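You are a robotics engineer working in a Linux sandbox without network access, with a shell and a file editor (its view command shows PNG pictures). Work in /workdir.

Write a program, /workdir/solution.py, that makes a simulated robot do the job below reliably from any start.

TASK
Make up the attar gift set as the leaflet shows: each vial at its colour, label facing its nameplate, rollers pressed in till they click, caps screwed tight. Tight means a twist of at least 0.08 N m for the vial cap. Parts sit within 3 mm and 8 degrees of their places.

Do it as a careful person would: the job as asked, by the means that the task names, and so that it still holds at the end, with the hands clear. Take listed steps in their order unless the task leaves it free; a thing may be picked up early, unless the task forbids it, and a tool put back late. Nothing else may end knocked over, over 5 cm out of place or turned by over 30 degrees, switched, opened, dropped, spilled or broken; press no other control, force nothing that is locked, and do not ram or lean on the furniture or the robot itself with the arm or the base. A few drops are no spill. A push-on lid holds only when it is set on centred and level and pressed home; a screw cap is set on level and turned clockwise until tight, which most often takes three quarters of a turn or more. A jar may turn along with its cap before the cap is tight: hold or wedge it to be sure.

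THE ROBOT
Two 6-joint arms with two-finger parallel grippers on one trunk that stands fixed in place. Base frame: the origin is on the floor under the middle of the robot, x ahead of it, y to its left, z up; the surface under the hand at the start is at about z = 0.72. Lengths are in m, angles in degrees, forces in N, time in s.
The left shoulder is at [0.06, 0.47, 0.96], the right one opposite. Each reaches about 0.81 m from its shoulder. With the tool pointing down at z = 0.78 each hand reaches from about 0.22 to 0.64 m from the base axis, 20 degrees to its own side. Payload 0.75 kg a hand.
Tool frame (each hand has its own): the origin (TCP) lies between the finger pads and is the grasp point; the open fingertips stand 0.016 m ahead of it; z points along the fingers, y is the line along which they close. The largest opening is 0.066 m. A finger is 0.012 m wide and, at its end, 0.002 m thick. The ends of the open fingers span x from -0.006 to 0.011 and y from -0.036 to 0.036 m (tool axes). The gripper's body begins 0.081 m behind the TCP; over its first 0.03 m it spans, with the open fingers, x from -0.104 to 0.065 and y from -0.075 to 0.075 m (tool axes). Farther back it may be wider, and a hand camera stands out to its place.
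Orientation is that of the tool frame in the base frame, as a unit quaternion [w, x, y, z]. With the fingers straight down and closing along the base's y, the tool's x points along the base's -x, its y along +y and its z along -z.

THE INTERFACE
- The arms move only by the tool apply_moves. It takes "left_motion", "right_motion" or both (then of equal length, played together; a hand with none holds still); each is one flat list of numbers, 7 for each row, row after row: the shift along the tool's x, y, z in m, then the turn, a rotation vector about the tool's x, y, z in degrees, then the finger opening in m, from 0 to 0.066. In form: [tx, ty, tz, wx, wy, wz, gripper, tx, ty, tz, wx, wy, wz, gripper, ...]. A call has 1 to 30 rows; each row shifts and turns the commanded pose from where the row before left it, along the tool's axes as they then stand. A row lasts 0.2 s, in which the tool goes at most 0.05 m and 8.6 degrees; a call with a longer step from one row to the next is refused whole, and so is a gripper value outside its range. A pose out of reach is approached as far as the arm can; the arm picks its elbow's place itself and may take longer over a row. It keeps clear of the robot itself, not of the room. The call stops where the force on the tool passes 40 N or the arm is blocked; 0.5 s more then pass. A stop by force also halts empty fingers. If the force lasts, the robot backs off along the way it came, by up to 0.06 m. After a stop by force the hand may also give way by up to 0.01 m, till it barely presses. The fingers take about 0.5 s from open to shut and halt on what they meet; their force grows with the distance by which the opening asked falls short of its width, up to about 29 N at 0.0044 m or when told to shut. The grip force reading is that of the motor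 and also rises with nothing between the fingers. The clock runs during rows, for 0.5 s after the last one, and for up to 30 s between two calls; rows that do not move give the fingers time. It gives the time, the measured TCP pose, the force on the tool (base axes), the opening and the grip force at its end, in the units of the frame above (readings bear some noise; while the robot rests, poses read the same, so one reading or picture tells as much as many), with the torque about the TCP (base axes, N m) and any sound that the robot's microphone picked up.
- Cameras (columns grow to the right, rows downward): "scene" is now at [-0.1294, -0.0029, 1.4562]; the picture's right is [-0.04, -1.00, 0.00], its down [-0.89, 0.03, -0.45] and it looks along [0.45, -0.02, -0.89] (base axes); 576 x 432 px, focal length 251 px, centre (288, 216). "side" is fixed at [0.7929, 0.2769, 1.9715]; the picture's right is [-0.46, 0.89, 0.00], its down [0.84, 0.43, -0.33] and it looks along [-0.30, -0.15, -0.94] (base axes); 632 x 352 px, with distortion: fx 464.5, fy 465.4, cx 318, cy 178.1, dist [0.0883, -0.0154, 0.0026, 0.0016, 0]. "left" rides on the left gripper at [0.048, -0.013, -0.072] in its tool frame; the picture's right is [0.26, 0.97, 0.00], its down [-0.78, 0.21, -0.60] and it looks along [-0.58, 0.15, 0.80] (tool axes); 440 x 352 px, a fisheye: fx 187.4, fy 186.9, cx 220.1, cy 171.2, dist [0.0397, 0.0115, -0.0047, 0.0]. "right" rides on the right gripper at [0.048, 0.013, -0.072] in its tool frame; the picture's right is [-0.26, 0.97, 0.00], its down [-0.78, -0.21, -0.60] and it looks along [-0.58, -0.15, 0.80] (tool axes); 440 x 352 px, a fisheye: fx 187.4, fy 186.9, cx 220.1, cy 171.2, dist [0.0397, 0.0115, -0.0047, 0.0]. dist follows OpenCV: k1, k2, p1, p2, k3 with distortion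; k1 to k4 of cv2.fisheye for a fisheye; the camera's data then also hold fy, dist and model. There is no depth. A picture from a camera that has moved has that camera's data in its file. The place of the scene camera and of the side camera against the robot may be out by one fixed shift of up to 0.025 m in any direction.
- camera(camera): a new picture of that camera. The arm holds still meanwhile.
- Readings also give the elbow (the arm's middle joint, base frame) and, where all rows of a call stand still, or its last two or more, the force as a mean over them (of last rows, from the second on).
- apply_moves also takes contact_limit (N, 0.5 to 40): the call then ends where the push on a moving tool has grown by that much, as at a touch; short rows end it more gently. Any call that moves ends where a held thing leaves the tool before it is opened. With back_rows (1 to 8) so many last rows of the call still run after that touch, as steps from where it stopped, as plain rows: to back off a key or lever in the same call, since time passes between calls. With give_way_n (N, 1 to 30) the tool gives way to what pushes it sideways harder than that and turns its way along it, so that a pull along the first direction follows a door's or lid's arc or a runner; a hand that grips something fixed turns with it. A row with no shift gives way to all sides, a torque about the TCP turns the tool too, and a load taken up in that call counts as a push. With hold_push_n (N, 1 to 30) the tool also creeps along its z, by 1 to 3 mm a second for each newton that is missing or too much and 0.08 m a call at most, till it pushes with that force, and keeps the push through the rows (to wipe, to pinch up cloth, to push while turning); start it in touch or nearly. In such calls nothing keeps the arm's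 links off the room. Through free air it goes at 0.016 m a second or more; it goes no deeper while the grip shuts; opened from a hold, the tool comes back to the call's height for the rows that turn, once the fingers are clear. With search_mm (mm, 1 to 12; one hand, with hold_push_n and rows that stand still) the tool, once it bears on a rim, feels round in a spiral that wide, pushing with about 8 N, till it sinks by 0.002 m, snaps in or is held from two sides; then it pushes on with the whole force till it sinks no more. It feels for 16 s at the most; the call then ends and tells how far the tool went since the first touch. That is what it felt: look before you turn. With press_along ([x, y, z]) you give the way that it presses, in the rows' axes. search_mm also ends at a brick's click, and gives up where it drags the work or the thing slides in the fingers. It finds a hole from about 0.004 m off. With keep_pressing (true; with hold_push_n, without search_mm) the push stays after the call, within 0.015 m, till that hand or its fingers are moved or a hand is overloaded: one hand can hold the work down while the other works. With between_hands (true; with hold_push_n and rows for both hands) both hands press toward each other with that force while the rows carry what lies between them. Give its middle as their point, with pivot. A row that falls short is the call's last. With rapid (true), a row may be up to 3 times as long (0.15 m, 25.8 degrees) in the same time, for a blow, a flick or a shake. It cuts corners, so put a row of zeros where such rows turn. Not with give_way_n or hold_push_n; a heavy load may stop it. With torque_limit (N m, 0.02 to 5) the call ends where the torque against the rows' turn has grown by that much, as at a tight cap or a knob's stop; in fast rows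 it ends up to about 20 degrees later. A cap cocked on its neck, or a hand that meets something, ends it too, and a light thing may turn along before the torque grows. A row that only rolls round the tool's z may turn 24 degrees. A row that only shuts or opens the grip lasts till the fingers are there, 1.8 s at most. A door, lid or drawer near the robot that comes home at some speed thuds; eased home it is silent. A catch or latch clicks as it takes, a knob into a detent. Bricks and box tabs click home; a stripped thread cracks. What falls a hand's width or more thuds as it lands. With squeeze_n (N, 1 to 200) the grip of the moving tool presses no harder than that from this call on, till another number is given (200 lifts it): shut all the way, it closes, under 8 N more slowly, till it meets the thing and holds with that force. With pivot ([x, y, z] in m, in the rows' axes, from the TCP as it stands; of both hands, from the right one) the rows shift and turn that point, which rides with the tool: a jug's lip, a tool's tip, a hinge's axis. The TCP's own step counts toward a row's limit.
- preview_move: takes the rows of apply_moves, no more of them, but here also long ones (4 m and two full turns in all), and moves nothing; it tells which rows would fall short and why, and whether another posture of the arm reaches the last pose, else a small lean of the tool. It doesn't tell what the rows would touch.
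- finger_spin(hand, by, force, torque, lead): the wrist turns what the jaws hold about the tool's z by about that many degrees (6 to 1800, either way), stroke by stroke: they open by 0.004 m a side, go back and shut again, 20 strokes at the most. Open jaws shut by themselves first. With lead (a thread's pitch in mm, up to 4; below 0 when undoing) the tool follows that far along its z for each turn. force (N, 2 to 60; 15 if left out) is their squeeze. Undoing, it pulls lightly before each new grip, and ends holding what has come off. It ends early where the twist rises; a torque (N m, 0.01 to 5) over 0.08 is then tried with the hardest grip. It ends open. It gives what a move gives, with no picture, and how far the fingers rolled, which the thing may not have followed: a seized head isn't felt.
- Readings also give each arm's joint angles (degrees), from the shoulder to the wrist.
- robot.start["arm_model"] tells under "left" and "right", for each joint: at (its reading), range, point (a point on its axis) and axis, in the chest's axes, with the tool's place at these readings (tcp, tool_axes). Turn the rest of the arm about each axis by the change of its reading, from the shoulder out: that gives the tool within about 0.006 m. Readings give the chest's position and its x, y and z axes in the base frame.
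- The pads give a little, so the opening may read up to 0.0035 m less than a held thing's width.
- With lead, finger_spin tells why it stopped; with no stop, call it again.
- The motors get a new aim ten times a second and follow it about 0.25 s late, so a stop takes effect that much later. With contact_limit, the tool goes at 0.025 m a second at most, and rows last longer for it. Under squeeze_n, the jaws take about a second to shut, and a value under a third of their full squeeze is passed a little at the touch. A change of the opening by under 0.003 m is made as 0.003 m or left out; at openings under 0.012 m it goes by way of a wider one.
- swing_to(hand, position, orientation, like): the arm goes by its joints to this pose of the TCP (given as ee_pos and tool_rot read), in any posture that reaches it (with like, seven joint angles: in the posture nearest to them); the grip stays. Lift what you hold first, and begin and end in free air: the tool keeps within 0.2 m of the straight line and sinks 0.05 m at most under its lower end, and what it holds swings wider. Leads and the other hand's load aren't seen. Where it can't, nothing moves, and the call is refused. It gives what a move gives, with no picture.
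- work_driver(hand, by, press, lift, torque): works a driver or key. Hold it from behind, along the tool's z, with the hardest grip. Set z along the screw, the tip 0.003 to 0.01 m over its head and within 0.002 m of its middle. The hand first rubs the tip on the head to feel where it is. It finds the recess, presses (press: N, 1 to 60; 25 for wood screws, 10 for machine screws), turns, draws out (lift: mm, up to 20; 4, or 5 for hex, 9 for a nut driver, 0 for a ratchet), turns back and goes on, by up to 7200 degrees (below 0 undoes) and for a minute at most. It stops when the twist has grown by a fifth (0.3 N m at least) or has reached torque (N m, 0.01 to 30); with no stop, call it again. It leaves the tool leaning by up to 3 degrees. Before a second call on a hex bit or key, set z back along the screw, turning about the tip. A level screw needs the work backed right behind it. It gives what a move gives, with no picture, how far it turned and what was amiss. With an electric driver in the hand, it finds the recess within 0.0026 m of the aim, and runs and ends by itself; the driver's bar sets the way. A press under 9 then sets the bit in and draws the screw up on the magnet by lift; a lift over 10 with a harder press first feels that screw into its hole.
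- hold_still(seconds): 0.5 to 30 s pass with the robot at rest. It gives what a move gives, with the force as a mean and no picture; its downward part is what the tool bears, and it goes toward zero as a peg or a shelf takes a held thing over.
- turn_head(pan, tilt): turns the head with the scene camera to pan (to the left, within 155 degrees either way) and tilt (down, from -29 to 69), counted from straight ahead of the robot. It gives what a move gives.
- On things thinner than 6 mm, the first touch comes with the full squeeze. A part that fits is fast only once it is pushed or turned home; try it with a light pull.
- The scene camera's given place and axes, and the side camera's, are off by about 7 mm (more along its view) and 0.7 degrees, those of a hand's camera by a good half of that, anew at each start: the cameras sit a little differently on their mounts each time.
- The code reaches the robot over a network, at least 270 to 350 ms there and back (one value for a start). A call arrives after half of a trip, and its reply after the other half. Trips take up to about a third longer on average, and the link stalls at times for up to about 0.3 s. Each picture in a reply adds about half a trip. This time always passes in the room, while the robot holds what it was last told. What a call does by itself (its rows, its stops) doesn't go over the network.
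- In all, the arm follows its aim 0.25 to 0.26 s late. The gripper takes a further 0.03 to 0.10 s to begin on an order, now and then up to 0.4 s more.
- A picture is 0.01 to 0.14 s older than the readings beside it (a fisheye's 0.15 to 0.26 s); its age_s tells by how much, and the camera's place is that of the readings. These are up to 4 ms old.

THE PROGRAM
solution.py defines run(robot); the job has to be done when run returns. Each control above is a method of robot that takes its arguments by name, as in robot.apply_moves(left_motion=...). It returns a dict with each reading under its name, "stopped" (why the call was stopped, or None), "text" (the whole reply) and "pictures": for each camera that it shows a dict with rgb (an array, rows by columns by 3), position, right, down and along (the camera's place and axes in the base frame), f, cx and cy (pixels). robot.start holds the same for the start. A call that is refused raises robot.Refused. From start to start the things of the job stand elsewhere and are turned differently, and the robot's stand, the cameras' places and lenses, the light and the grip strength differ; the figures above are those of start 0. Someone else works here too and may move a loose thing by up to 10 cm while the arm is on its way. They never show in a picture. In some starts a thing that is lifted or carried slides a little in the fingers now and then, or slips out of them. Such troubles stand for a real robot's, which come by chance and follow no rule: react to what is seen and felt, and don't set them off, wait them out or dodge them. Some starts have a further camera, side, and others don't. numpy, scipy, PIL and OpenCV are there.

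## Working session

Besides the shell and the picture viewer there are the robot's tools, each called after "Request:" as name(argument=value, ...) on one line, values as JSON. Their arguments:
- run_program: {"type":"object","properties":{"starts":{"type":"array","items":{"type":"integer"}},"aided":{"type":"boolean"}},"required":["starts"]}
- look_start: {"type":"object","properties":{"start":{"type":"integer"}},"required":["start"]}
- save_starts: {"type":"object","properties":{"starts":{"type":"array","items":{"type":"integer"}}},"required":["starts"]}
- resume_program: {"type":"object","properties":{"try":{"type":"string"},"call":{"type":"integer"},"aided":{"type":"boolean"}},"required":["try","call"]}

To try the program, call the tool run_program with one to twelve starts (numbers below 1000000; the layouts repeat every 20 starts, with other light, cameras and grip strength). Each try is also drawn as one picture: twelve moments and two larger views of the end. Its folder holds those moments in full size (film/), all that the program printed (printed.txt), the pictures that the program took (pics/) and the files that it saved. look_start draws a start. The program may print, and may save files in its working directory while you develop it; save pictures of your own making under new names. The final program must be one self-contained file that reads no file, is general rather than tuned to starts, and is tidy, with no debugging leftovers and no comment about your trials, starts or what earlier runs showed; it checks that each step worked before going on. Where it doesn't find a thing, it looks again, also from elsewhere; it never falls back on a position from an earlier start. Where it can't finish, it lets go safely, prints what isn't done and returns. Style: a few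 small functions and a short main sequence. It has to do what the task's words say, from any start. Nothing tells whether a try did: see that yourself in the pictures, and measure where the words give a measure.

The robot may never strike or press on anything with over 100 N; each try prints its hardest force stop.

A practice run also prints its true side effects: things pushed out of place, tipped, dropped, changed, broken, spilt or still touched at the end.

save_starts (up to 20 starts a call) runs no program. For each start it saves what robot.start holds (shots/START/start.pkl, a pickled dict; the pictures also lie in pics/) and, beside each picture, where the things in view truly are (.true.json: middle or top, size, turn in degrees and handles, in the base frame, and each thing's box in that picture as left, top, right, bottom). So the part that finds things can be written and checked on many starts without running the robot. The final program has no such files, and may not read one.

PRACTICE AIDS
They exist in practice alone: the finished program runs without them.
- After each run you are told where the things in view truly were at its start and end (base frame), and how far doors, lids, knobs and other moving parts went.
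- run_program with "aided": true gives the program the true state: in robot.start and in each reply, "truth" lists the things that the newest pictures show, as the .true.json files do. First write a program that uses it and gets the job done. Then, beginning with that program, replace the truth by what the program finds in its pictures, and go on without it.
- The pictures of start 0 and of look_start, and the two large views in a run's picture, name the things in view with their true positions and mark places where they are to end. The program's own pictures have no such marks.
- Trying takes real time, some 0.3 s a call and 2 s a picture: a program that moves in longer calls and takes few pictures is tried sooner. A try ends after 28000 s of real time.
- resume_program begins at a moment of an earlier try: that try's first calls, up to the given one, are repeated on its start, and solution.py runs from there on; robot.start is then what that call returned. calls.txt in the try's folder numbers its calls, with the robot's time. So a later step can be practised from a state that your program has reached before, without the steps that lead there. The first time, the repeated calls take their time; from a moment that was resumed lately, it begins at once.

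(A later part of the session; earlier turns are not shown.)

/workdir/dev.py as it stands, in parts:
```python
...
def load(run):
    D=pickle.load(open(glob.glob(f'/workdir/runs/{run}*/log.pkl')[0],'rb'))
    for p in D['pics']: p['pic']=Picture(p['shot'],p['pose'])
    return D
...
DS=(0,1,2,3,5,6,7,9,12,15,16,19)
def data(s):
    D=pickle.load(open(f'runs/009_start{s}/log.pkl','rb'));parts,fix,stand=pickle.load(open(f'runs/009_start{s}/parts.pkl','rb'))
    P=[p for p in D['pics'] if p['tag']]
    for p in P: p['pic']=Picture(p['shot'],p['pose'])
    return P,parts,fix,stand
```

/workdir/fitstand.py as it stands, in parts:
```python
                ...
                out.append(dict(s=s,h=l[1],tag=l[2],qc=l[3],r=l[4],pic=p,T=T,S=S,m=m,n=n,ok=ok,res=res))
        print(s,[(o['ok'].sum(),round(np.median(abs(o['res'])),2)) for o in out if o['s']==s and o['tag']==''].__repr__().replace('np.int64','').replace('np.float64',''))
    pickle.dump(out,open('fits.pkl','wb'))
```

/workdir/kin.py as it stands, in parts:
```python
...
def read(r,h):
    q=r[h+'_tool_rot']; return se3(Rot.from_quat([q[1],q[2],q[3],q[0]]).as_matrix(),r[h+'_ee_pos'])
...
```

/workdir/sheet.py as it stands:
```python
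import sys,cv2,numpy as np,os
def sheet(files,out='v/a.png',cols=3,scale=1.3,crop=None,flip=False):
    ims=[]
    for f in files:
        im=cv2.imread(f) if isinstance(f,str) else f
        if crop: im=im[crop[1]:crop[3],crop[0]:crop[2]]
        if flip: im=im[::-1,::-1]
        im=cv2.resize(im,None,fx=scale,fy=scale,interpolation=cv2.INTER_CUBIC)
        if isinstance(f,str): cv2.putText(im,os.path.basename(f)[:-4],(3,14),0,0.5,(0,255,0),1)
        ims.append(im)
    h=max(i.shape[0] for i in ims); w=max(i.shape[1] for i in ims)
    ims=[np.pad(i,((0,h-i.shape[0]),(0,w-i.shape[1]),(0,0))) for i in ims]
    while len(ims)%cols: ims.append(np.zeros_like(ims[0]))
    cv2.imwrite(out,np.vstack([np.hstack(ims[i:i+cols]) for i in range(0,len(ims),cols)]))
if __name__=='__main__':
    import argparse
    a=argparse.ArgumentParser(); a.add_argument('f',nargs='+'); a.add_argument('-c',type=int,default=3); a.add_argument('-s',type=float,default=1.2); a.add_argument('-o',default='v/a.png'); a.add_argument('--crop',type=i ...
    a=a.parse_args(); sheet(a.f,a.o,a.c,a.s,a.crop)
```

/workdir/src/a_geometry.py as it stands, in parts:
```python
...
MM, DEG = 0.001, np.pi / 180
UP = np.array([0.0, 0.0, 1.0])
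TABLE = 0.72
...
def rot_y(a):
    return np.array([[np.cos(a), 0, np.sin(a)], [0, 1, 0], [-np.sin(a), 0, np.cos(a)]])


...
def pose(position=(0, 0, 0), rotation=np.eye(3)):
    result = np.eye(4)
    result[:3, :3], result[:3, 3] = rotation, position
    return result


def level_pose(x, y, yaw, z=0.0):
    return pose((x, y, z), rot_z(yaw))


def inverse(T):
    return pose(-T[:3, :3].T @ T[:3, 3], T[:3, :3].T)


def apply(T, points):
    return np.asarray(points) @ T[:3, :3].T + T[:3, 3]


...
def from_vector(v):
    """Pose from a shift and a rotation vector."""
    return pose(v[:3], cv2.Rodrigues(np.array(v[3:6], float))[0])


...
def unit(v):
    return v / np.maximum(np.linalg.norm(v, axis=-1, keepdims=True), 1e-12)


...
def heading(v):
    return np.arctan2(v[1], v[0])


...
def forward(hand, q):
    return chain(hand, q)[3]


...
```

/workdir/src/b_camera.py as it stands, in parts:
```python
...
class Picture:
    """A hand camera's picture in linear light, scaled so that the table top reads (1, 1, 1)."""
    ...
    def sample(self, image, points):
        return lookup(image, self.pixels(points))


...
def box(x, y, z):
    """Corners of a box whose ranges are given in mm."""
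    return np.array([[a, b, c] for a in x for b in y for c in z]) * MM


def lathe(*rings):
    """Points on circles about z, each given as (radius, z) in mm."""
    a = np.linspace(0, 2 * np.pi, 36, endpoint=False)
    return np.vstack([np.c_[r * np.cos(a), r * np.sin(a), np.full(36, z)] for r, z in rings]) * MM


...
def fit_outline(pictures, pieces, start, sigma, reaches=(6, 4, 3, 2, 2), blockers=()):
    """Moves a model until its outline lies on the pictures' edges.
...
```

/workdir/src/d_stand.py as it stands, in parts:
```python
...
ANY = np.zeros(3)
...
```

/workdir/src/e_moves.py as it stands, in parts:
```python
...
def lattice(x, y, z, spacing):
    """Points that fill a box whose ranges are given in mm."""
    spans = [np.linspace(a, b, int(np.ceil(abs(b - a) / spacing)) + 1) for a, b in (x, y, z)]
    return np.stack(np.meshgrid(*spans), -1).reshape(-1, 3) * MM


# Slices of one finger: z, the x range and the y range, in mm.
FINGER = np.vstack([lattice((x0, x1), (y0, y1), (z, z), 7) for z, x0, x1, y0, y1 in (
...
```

View /workdir/v/roller.png

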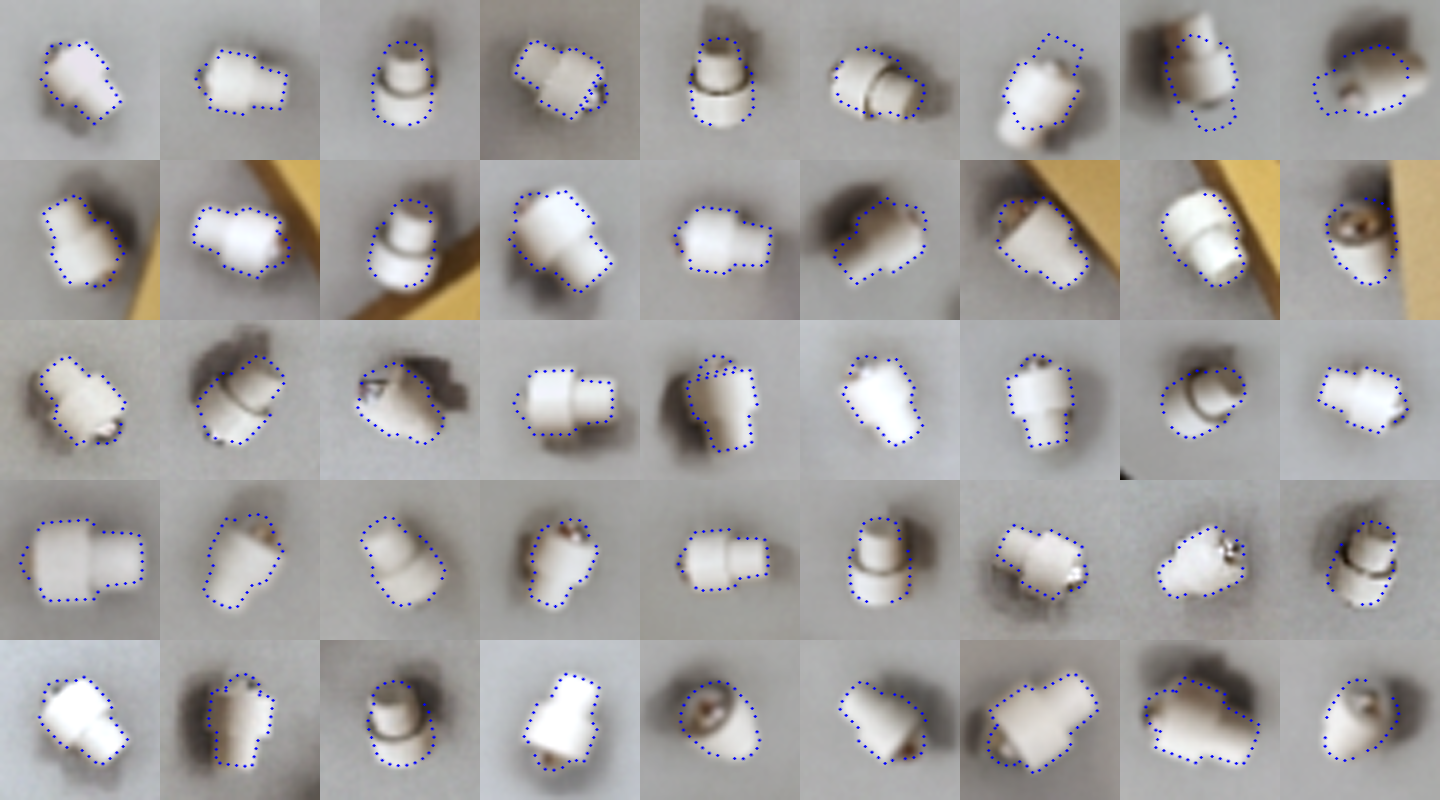

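```bash
cd /workdir && cat > t14.py <<'E'
exec(open('dev.py').read())
def lattice2(x,y,z): return lattice(x,y,z,1.5)
UPP=lattice2((-7,7),(-12,-12),(29,42));LOW=lattice2((-7,7),(-12,-12),(10,22));HOLE=lathe((2,0),(4.5,0));
import collections
R=collections.defaultdict(list)
for s in DS:
    P,parts,fix,stand=data(s)
    for k,(t,c) in enumerate(parts):
        kind=[K for K in VIALS+[ROLLER,CAP] if K.name in t['name']][0]
        if kind is ROLLER: continue
        pics=[p['pic'] for p in P if p['tag'].startswith('close %d '%k)]
        rest=kind.rests['lying' if kind is CAP else 'upright'];pieces=[(apply(rest,c),s_,o) for c,s_,o in kind.pieces]
        f=fit_outline(pics,pieces,level_pose(*c[:2],(t['yaw']+180*(kind is CAP))*DEG+heading(fix[:,0]),TABLE),(4,4,.6,.1,.1,5),(5,3,2,2,2))
        if f.score<.5: continue
        T=f.pose@rest
        for p in pics+[p['pic'] for p in P if p['tag']=='survey']:
          far=np.linalg.norm(p.eye-c)
          if far>.33: continue
          for j in range(kind.symmetry):
            if kind is CAP:
                A=T@(pose((0,0,.03),rot_y(np.pi)) if j else pose());pts=apply(A,HOLE);facing=unit(p.eye-pts.mean(0))@-A[:3,2]
                if facing<.15 or p.sample(p.free,pts).min()<.99: continue
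                R['cap',j>0,int(facing>.3)+int(facing>.5),far>.2].append([np.median(p.sample(p.light,pts)[:,0])])
            else:
                A=T@level_pose(0,0,j*np.pi/2);u,l=apply(A,UPP),apply(A,LOW);facing=unit(p.eye-u.mean(0))@-A[:3,1]
                if facing<.2 or p.sample(p.free,np.r_[u,l]).min()<.99: continue
                U,L=p.sample(p.light,u),p.sample(p.light,l)
                w=lambda v:v.mean(0).min()/v.mean(0).max()
                hue=lambda v:np.log(v.mean(0)[{'rose':1,'jasmine':2,'khus':0}[kind.name]]/v.mean(0)[{'rose':0,'jasmine':0,'khus':1}[kind.name]])
                tex=lambda v:np.log(v.sum(1)+.05).std()
                R[kind.name,j>0,int(facing>.35),far>.2].append([hue(U),hue(U)-hue(L),tex(U),tex(U)-tex(L)])
for k in sorted(R):
    v=np.array(R[k]);print(k,len(v),' | '.join(str(np.percentile(c,[0,10,50,90,100]).round(2)) for c in v.T))
E
python t14.py | sed 's/np.//g'
```

```text
('cap', False, 0, False_) 2 [0.01 0.01 0.02 0.02 0.02]
('cap', False, 0, True_) 10 [0.02 0.04 0.3  0.71 0.77]
('cap', False, 1, False_) 20 [0.01 0.01 0.03 0.14 0.18]
('cap', False, 1, True_) 19 [0.01 0.05 0.14 0.35 0.54]
('cap', False, 2, False_) 7 [0.01 0.01 0.01 0.03 0.03]
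('cap', False, 2, True_) 5 [0.04 0.04 0.06 0.11 0.12]
('cap', True, 0, False_) 6 [0.23 0.32 0.64 0.75 0.76]
('cap', True, 0, True_) 20 [0.14 0.27 0.42 0.61 0.7 ]
('cap', True, 1, False_) 7 [0.5  0.5  0.54 0.7  0.71]
('cap', True, 1, True_) 19 [0.26 0.27 0.49 0.66 0.67]
('cap', True, 2, False_) 7 [0.33 0.42 0.56 0.79 0.9 ]
('cap', True, 2, True_) 6 [0.3  0.34 0.45 0.6  0.68]
('jasmine', False, 0, False_) 2 [-0.63 -0.62 -0.58 -0.55 -0.54] | [0.04 0.04 0.05 0.06 0.06] | [0.15 0.16 0.18 0.2  0.2 ] | [0.06 0.07 0.1  0.13 0.14]
('jasmine', False, 0, True_) 4 [-0.95 -0.94 -0.87 -0.67 -0.61] | [-0.45 -0.36 -0.09  0.25  0.39] | [0.14 0.14 0.18 0.22 0.23] | [-0.    0.    0.06  0.13  0.14]
('jasmine', False, 1, False_) 7 [-0.74 -0.73 -0.65 -0.51 -0.47] | [0.57 0.67 0.9  1.15 1.16] | [0.17 0.2  0.31 0.39 0.45] | [0.07 0.12 0.19 0.28 0.33]
('jasmine', False, 1, True_) 3 [-0.83 -0.8  -0.64 -0.54 -0.51] | [0.01 0.1  0.49 0.95 1.07] | [0.15 0.15 0.17 0.19 0.2 ] | [-0.03 -0.01  0.05  0.12  0.14]
('jasmine', True, 0, False_) 4 [-0.87 -0.79 -0.6  -0.43 -0.36] | [-0.28 -0.27 -0.18 -0.1  -0.09] | [0.04 0.04 0.11 0.21 0.23] | [-0.01 -0.01  0.    0.11  0.15]
('jasmine', True, 0, True_) 8 [-1.5  -1.26 -0.92 -0.59 -0.52] | [-0.57 -0.48 -0.13  0.21  0.45] | [0.04 0.06 0.11 0.17 0.19] | [-0.07 -0.06 -0.02  0.01  0.04]
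('jasmine', True, 1, False_) 16 [-2.89 -2.58 -2.11 -1.48 -0.96] | [-0.72 -0.68 -0.54 -0.33 -0.04] | [0.03 0.03 0.05 0.09 0.18] | [-0.08 -0.07 -0.03  0.01  0.06]
('jasmine', True, 1, True_) 12 [-3.09 -2.65 -2.01 -1.37 -1.21] | [-0.87 -0.71 -0.43 -0.05  0.01] | [0.04 0.05 0.07 0.18 0.21] | [-0.16 -0.07 -0.01  0.05  0.16]
('khus', False, 0, False_) 2 [0.09 0.09 0.11 0.12 0.12] | [0.17 0.18 0.2  0.23 0.24] | [0.15 0.15 0.15 0.16 0.16] | [-0.08 -0.07 -0.04 -0.01 -0.01]
('khus', False, 0, True_) 3 [-0.44 -0.35  0.05  0.18  0.21] | [-0.31 -0.24  0.05  0.17  0.21] | [0.14 0.16 0.22 0.35 0.38] | [-0.17 -0.15 -0.07 -0.05 -0.04]
('khus', False, 1, False_) 7 [0.15 0.17 0.22 0.33 0.47] | [0.25 0.27 0.45 0.54 0.56] | [0.18 0.19 0.22 0.42 0.52] | [-0.16 -0.14 -0.08  0.08  0.23]
('khus', False, 1, True_) 4 [0.04 0.09 0.26 0.39 0.42] | [0.15 0.2  0.36 0.46 0.49] | [0.16 0.17 0.2  0.35 0.41] | [-0.25 -0.23 -0.14 -0.06 -0.03]
('khus', True, 0, False_) 1 [-0.09 -0.09 -0.09 -0.09 -0.09] | [-0.06 -0.06 -0.06 -0.06 -0.06] | [0.2 0.2 0.2 0.2 0.2] | [-0.05 -0.05 -0.05 -0.05 -0.05]
('khus', True, 0, True_) 13 [-0.52 -0.26 -0.14 -0.07  0.01] | [-0.26 -0.13 -0.09 -0.07 -0.06] | [0.05 0.11 0.2  0.27 0.3 ] | [-0.08 -0.07  0.01  0.1   0.18]
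('khus', True, 1, False_) 23 [-0.98 -0.91 -0.42 -0.21 -0.04] | [-0.65 -0.34 -0.2  -0.07  0.  ] | [0.04 0.06 0.22 0.42 0.55] | [-0.33 -0.22 -0.    0.1   0.17]
('khus', True, 1, True_) 25 [-1.33 -1.2  -0.49 -0.23 -0.08] | [-0.7  -0.48 -0.27 -0.12 -0.01] | [0.07 0.07 0.24 0.46 0.58] | [-0.31 -0.28 -0.06  0.03  0.11]
('rose', False, 0, False_) 2 [-0.27 -0.27 -0.25 -0.24 -0.24] | [-0.15 -0.15 -0.14 -0.14 -0.14] | [0.09 0.1  0.14 0.18 0.19] | [0.02 0.02 0.03 0.04 0.04]
('rose', False, 0, True_) 3 [-0.46 -0.46 -0.45 -0.31 -0.28] | [-0.28 -0.25 -0.13 -0.1  -0.09] | [0.14 0.14 0.17 0.2  0.2 ] | [0.01 0.01 0.01 0.06 0.07]
('rose', False, 1, False_) 8 [-0.7  -0.49 -0.35 -0.28 -0.27] | [-0.06  0.1   0.51  0.69  0.75] | [0.19 0.19 0.23 0.32 0.35] | [-0.14 -0.1  -0.    0.06  0.11]
('rose', False, 1, True_) 8 [-0.72 -0.65 -0.56 -0.36 -0.3 ] | [-0.26 -0.09  0.19  0.4   0.41] | [0.14 0.14 0.19 0.25 0.26] | [-0.23 -0.19 -0.02  0.04  0.09]
('rose', True, 0, False_) 4 [-0.54 -0.52 -0.34 -0.19 -0.17] | [-0.25 -0.22 -0.11 -0.08 -0.08] | [0.11 0.12 0.15 0.2  0.22] | [-0.09 -0.05  0.03  0.06  0.07]
('rose', True, 0, True_) 10 [-1.56 -0.99 -0.41 -0.3  -0.21] | [-0.44 -0.27 -0.17  0.05  0.19] | [0.04 0.1  0.14 0.2  0.2 ] | [-0.09 -0.02  0.    0.07  0.08]
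('rose', True, 1, False_) 22 [-2.01 -1.86 -1.28 -0.77 -0.65] | [-0.81 -0.51 -0.34 -0.04  0.22] | [0.04 0.06 0.14 0.29 0.37] | [-0.19 -0.1  -0.04  0.05  0.08]
('rose', True, 1, True_) 14 [-2.14 -1.76 -1.61 -1.03 -0.81] | [-0.59 -0.53 -0.31 -0.01  0.17] | [0.03 0.05 0.09 0.15 0.18] | [-0.15 -0.12 -0.03  0.04  0.08]
```

```bash
cd /workdir && python - <<'E'
s=open('src/e_moves.py').read()
i=s.index('def lattice');j=s.index('# Slices of one finger')
lat=s[i:j];s=s[:i]+s[j:]
open('src/e_moves.py','w').write(s)
b=open('src/b_camera.py').read()
b=b.replace('def lathe(',lat+'def lathe(')
open('src/b_camera.py','w').write(b)
E
cat > src/d_things.py <<'E'
# ---------------------------------------------------------------- the loose parts
@dataclass(eq=False)
class Kind:
    """A part's model, with the origin at its bottom and z toward its top.

    rests are the ways it can lie on a level; twins are the poses in which its outline is the same.
    A mark, which is seen from the side that mark_side points to, tells the twins apart.
    """
    name: str
    pieces: list
    radius: float
    length: float
    rests: dict
    twins: list
    mark_side: np.ndarray = None
    colour: tuple = None


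def lying(radius, middle, tilt=0.0):
    return pose((0, 0, radius), rot_y((90 - tilt) * DEG)) @ pose((0, 0, -middle))


def vial_kind(name, colour):
    core = np.vstack([box((-9.5, 9.5), (-8.7, 8.7), (6.5, 43.5)), box((-8.7, 8.7), (-9.5, 9.5), (6.5, 43.5))])
    pieces = [(core, 1 - np.array(colour), True), (lathe((7.3, 50), (7.3, 60)), DARKER, True)]
    return Kind(name, pieces, 0.012, 0.060, {"upright": pose(), "lying": lying(0.012, 0.025)},
                [level_pose(0, 0, k * np.pi / 2) for k in range(4)], np.array([0, -1, 0]), colour)


DARKER = -np.ones(3)
VIALS = [vial_kind("rose", (1, 0.1, 0.11)), vial_kind("jasmine", (1, 0.8, 0.1)), vial_kind("khus", (0.2, 1, 0.4))]
ROLLER = Kind("roller", [(lathe((4.1, 0), (4.9, 8)), DARKER, True), (lathe((6.9, 8), (6.9, 16)), DARKER, True),
                         (lathe((4, 17), (3, 19), (1, 20.4)), ANY, True)], 0.007, 0.0205,
              {"lying": lying(0.007, 0.010), "tipped": lying(0.00725, 0.010, 19), "upright": pose()}, [pose()])
CAP = Kind("cap", [(lathe((11.2, 0), (11.2, 28), (10.6, 29.4), (9.2, 30)), np.array([-0.3, 0, 1]), True)], 0.0112, 0.030,
           {"lying": lying(0.0112, 0.015), "upright": pose()}, [pose(), pose((0, 0, 0.030), rot_y(np.pi))], -UP)


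@dataclass(eq=False)
class Part:
    kind: Kind
    pose: np.ndarray
    score: float = 1.0

    @property
    def middle(self):
        return apply(self.pose, (0, 0, self.kind.length / 2))


def fit_resting(pictures, kind, rest, start, yaw_sigma=20):
    """Fits a part that rests on a level; start is a level pose under it."""
    pieces = [(apply(rest, corners), step, solid) for corners, step, solid in kind.pieces]
    fit = fit_outline(pictures, pieces, start, (4, 4, 0.6, 0.1, 0.1, yaw_sigma), (5, 3, 2, 2, 2))
    return Part(kind, fit.pose @ rest, fit.score)


def fit_anyhow(pictures, kind, spot, level=TABLE):
    """Fits of a part in all the ways it may rest near a spot, the best first."""
    parts = []
    for name, rest in kind.rests.items():
        span = (90 if kind in VIALS else 1) if name == "upright" else (180 if kind is CAP else 360)
        parts += [fit_resting(pictures, kind, rest, level_pose(*spot[:2], yaw * DEG, level)) for yaw in range(0, span, 30)]
    return sorted(parts, key=lambda part: -part.score)


def alike(a, b):
    """Whether two fits of a part mean the same pose, but for its twins."""
    axes = slice(0, 3) if a.kind in VIALS else slice(2, 3)
    return any(((a.pose @ twin)[:3, axes] * b.pose[:3, axes]).sum(0).min() > 0.88 for twin in a.kind.twins)


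def mark_seen(picture, kind, T):
    """From 1, where a picture shows the label or the cap's mouth where the pose T has it, to -1; 0 out of view."""
    if kind is CAP:
        patches = apply(T, [lathe((2, 0), (4.5, 0))])
    else:
        patches = apply(T, [lattice((-6, 6), (-12, -12), z, 1.5) for z in ((31, 41), (15, 25))])
    sight = picture.eye - patches[0].mean(0)
    facing = unit(sight) @ T[:3, :3] @ kind.mark_side
    if facing < 0.36 or np.linalg.norm(sight) > 0.23 or picture.sample(picture.free, patches).min() < 0.99:
        return 0.0
    light = picture.sample(picture.light, patches)
    if kind is CAP:
        return np.clip((0.25 - np.median(light[..., 0])) / 0.15, -1, 1)
    paleness = np.log(light[..., np.argmin(kind.colour)].mean(1) / light[..., np.argmax(kind.colour)].mean(1))
    return np.clip((paleness[0] - paleness[1] - 0.1) / 0.25, -1, 1)


def table_map(pictures):
    """The colours just above the table, as most pictures agree on them; NaN where none shows it."""
    layers = []
    for picture in pictures:
        sight = MAP - picture.eye
        distance = np.linalg.norm(sight, axis=2)
        shown = (picture.sample(picture.free, MAP) > 0.99) & (distance < 0.45) & (sight[..., 2] < -0.5 * distance)
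        layers.append(np.ma.array(picture.sample(picture.light, MAP), mask=np.dstack([~shown] * 3)))
    return np.ma.median(np.ma.array(layers), 0).filled(np.nan).astype(np.float32)


CELL = 0.002
MAP = np.moveaxis(np.mgrid[0.19:0.72:CELL, -0.46:0.52:CELL, TABLE + 0.01:1:1][..., 0], 0, -1)


def likeness(colours, kind):
    """How much each cell of the map looks like the middle of such a part, from 0 to 1."""
    red, green, blue = np.moveaxis(np.nan_to_num(colours, nan=1.0) + 0.005, -1, 0)
    if kind is ROLLER:
        around = cv2.morphologyEx(blue, cv2.MORPH_OPEN, np.ones((13, 13)))
        return cv2.GaussianBlur(np.clip(blue - np.maximum(around, 0.75), 0, 0.6) / 0.6, (0, 0), 1.5)
    if kind is CAP:
        like = (blue < 0.17 * red) & (green > 0.25 * red) & (red > 0.35)
    else:
        like = {"rose": (green < 0.42 * red) & (blue > 0.65 * green) & (red > 0.2), "khus": green > 1.2 * red,
                "jasmine": (blue < 0.4 * green) & (green > 0.45 * red) & (red > 0.3) & (red < 1.2)}[kind.name]
    like = like.astype(np.float32)
    return 1.3 * (cv2.GaussianBlur(like, (0, 0), 3) - cv2.blur(like, (31, 31)))


def find_parts(pictures, colours, where):
    """All parts that the map suggests and the pictures bear out."""
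    parts = []
    for kind in VIALS + [CAP, ROLLER]:
        like = likeness(colours, kind) * where
        peaks = (like > 0.25) & (like >= cv2.dilate(like, np.ones((11, 11))))
        for spot in MAP[peaks][np.argsort(-like[peaks])][:8]:
            near = [p for p in pictures if p.sample(p.free, spot + RING).min() > 0.99 and unit(spot - p.eye)[2] < -0.5]
            near.sort(key=lambda p: np.linalg.norm(p.eye - spot))
            parts += fit_anyhow(near[:3], kind, spot)[:1] if near else []
    kept = []
    for part in sorted(parts, key=lambda part: (part.kind is ROLLER) - part.score):
        if part.score > 0.4 and all(np.linalg.norm(part.middle - other.middle) > 0.014 for other in kept):
            kept.append(part)
    return kept


RING = lathe((8, 0), (8, 10))[::6]
E
cat > t15.py <<'E'
exec(open('dev.py').read())
import time
for s in map(int,sys.argv[1:]):
    P,parts,fix,stand=data(s);S=[p['pic'] for p in P if p['tag']=='survey']
    t0=time.time();M=table_map(S);t1=time.time();l=abs(apply(inverse(stand),MAP));where=((l[...,0]>.094)|(l[...,1]>.042))&(MAP[...,0]<.66)&(MAP[...,1]>-.40)
    F=find_parts(S,M,where);out=[]
    for t,c in parts:
        m=[f for f in F if f.kind.name in t['name'] and np.linalg.norm(f.middle-c)<.012]
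        out.append('%s%.2f'%(m[0].kind.name[:3],m[0].score) if m else 'MISS %s %s'%(t['name'],c.round(2)));F=[f for f in F if f not in m]
    print(s,'%.1f %.1f'%(t1-t0,time.time()-t1),' '.join(sorted(out)),'| extra',[(f.kind.name,round(f.score,2),f.middle.round(2)) for f in F])
E
(python t15.py 0 1 2 3 5 6 > v/r.txt & python t15.py 7 9 12 15 16 19 > v/c.txt; wait; cat v/r.txt v/c.txt | sed 's/np.float64//g')
```

```text
0 0.3 8.1 cap0.80 cap0.84 cap0.97 jas0.52 khu0.65 rol0.56 rol0.60 rol0.67 ros0.81 | extra [('cap', (0.54), array([ 0.57, -0.13,  0.73])), ('jasmine', (0.47), array([0.29, 0.07, 0.75])), ('roller', (0.5), array([0.66, 0.21, 0.73]))]
1 0.2 9.3 cap0.88 cap0.89 cap0.92 jas0.68 khu0.78 rol0.52 rol0.57 rol0.59 ros0.67 | extra [('roller', (0.57), array([ 0.64, -0.22,  0.73])), ('roller', (0.56), array([0.66, 0.03, 0.73])), ('roller', (0.5), array([ 0.64, -0.26,  0.73])), ('roller', (0.42), array([0.66, 0.07, 0.73]))]
2 0.3 9.5 MISS jasmine attar vial [ 0.54 -0.14  0.75] cap0.79 cap0.83 cap0.91 khu0.71 rol0.54 rol0.64 rol0.64 ros0.84 | extra [('jasmine', (0.75), array([ 0.55, -0.15,  0.73])), ('cap', (0.49), array([0.55, 0.28, 0.73])), ('jasmine', (0.44), array([0.56, 0.18, 0.73])), ('roller', (0.5), array([ 0.23, -0.07,  0.73]))]
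3 0.3 8.1 cap0.82 cap0.86 cap0.90 jas0.50 khu0.71 rol0.55 rol0.56 rol0.57 ros0.61 | extra [('cap', (0.43), array([ 0.49, -0.1 ,  0.73])), ('roller', (0.53), array([0.66, 0.13, 0.73]))]
5 0.2 6.4 cap0.81 cap0.85 cap0.91 jas0.55 khu0.81 rol0.60 rol0.66 rol0.78 ros0.83 | extra [('cap', (0.51), array([ 0.57, -0.15,  0.74])), ('roller', (0.59), array([ 0.57, -0.39,  0.73])), ('roller', (0.56), array([ 0.5 , -0.39,  0.73]))]
6 0.3 8.4 cap0.90 cap0.92 cap0.94 jas0.51 khu0.90 rol0.60 rol0.68 rol0.70 ros0.73 | extra [('cap', (0.61), array([ 0.59, -0.2 ,  0.74])), ('roller', (0.53), array([ 0.66, -0.24,  0.73])), ('roller', (0.48), array([ 0.62, -0.17,  0.73])), ('roller', (0.44), array([ 0.65, -0.26,  0.73]))]
7 0.3 7.7 cap0.89 cap0.90 cap0.94 jas0.73 khu0.79 rol0.59 rol0.68 rol0.85 ros0.75 | extra [('cap', (0.51), array([ 0.38, -0.17,  0.74])), ('jasmine', (0.41), array([0.48, 0.19, 0.73])), ('roller', (0.48), array([0.66, 0.18, 0.73])), ('roller', (0.45), array([ 0.66, -0.11,  0.73]))]
9 0.2 7.7 cap0.81 cap0.88 cap0.89 jas0.64 khu0.84 rol0.61 rol0.66 rol0.75 ros0.86 | extra [('cap', (0.49), array([ 0.51, -0.17,  0.73])), ('roller', (0.57), array([0.66, 0.09, 0.73])), ('roller', (0.52), array([ 0.63, -0.19,  0.73])), ('roller', (0.5), array([ 0.66, -0.21,  0.73])), ('roller', (0.5), array([0.66, 0.13, 0.73]))]
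12 0.2 7.6 MISS jasmine attar vial [ 0.5  -0.19  0.75] cap0.85 cap0.86 cap0.90 khu0.69 rol0.56 rol0.58 rol0.60 ros0.75 | extra [('jasmine', (0.44), array([0.49, 0.18, 0.73])), ('roller', (0.45), array([ 0.45, -0.28,  0.73])), ('roller', (0.43), array([ 0.22, -0.08,  0.73]))]
15 0.3 7.9 cap0.73 cap0.87 cap0.90 jas0.70 khu0.79 rol0.59 rol0.70 rol0.77 ros0.81 | extra [('cap', (0.59), array([ 0.57, -0.17,  0.74])), ('cap', (0.47), array([0.55, 0.33, 0.73])), ('roller', (0.62), array([0.65, 0.09, 0.73])), ('roller', (0.52), array([0.65, 0.17, 0.73])), ('roller', (0.5), array([0.66, 0.23, 0.73])), ('roller', (0.42), array([ 0.5 , -0.4 ,  0.73]))]
16 0.3 9.5 cap0.88 cap0.91 cap0.92 jas0.63 khu0.77 rol0.56 rol0.59 rol0.70 ros0.80 | extra [('cap', (0.49), array([ 0.56, -0.11,  0.74])), ('roller', (0.44), array([0.63, 0.08, 0.73])), ('roller', (0.41), array([ 0.66, -0.04,  0.73])), ('roller', (0.41), array([0.63, 0.15, 0.73]))]
19 0.2 6.7 cap0.91 cap0.94 cap0.94 jas0.71 khu0.72 rol0.54 rol0.57 rol0.61 ros0.83 | extra [('cap', (0.57), array([ 0.59, -0.07,  0.74]))]
```

```bash
cd /workdir && cat > t16.py <<'E'
exec(open('dev.py').read())
ims=[]
for s in (0,1,2,6,12,15,16,19,5):
    D=pickle.load(open(f'runs/009_start{s}/log.pkl','rb'));S=[]
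    for p in D['pics']:
        if p['tag'] in('','survey'):
            o,m,e=D['cal'][p['hand']];S.append(Picture(p['shot'],forward(p['hand'],p['readings']+o)@m@from_vector(e)))
    M=table_map(S);c=np.nan_to_num(M,nan=9)
    odd=(c.min(2)<.62*c.max(2))|(c.max(2)>1.22)|(c.max(2)<.25)
    odd=cv2.morphologyEx(odd.astype(np.uint8),cv2.MORPH_CLOSE,np.ones((3,3)))
    big=cv2.morphologyEx(odd,cv2.MORPH_OPEN,np.ones((15,15)))
    im=(np.clip(np.nan_to_num(M)*.5,0,1)**(1/2.2)*255).astype(np.uint8)[:,:,::-1].copy()
    cv2.drawContours(im,cv2.findContours(odd,cv2.RETR_LIST,1)[0],-1,(255,0,0));cv2.drawContours(im,cv2.findContours(big,cv2.RETR_LIST,1)[0],-1,(0,0,255));ims.append(im[::-1,::-1].copy())
sheet(ims,'v/a.png',3,1.1)
E
python t16.py
```

```text
(no output)
```

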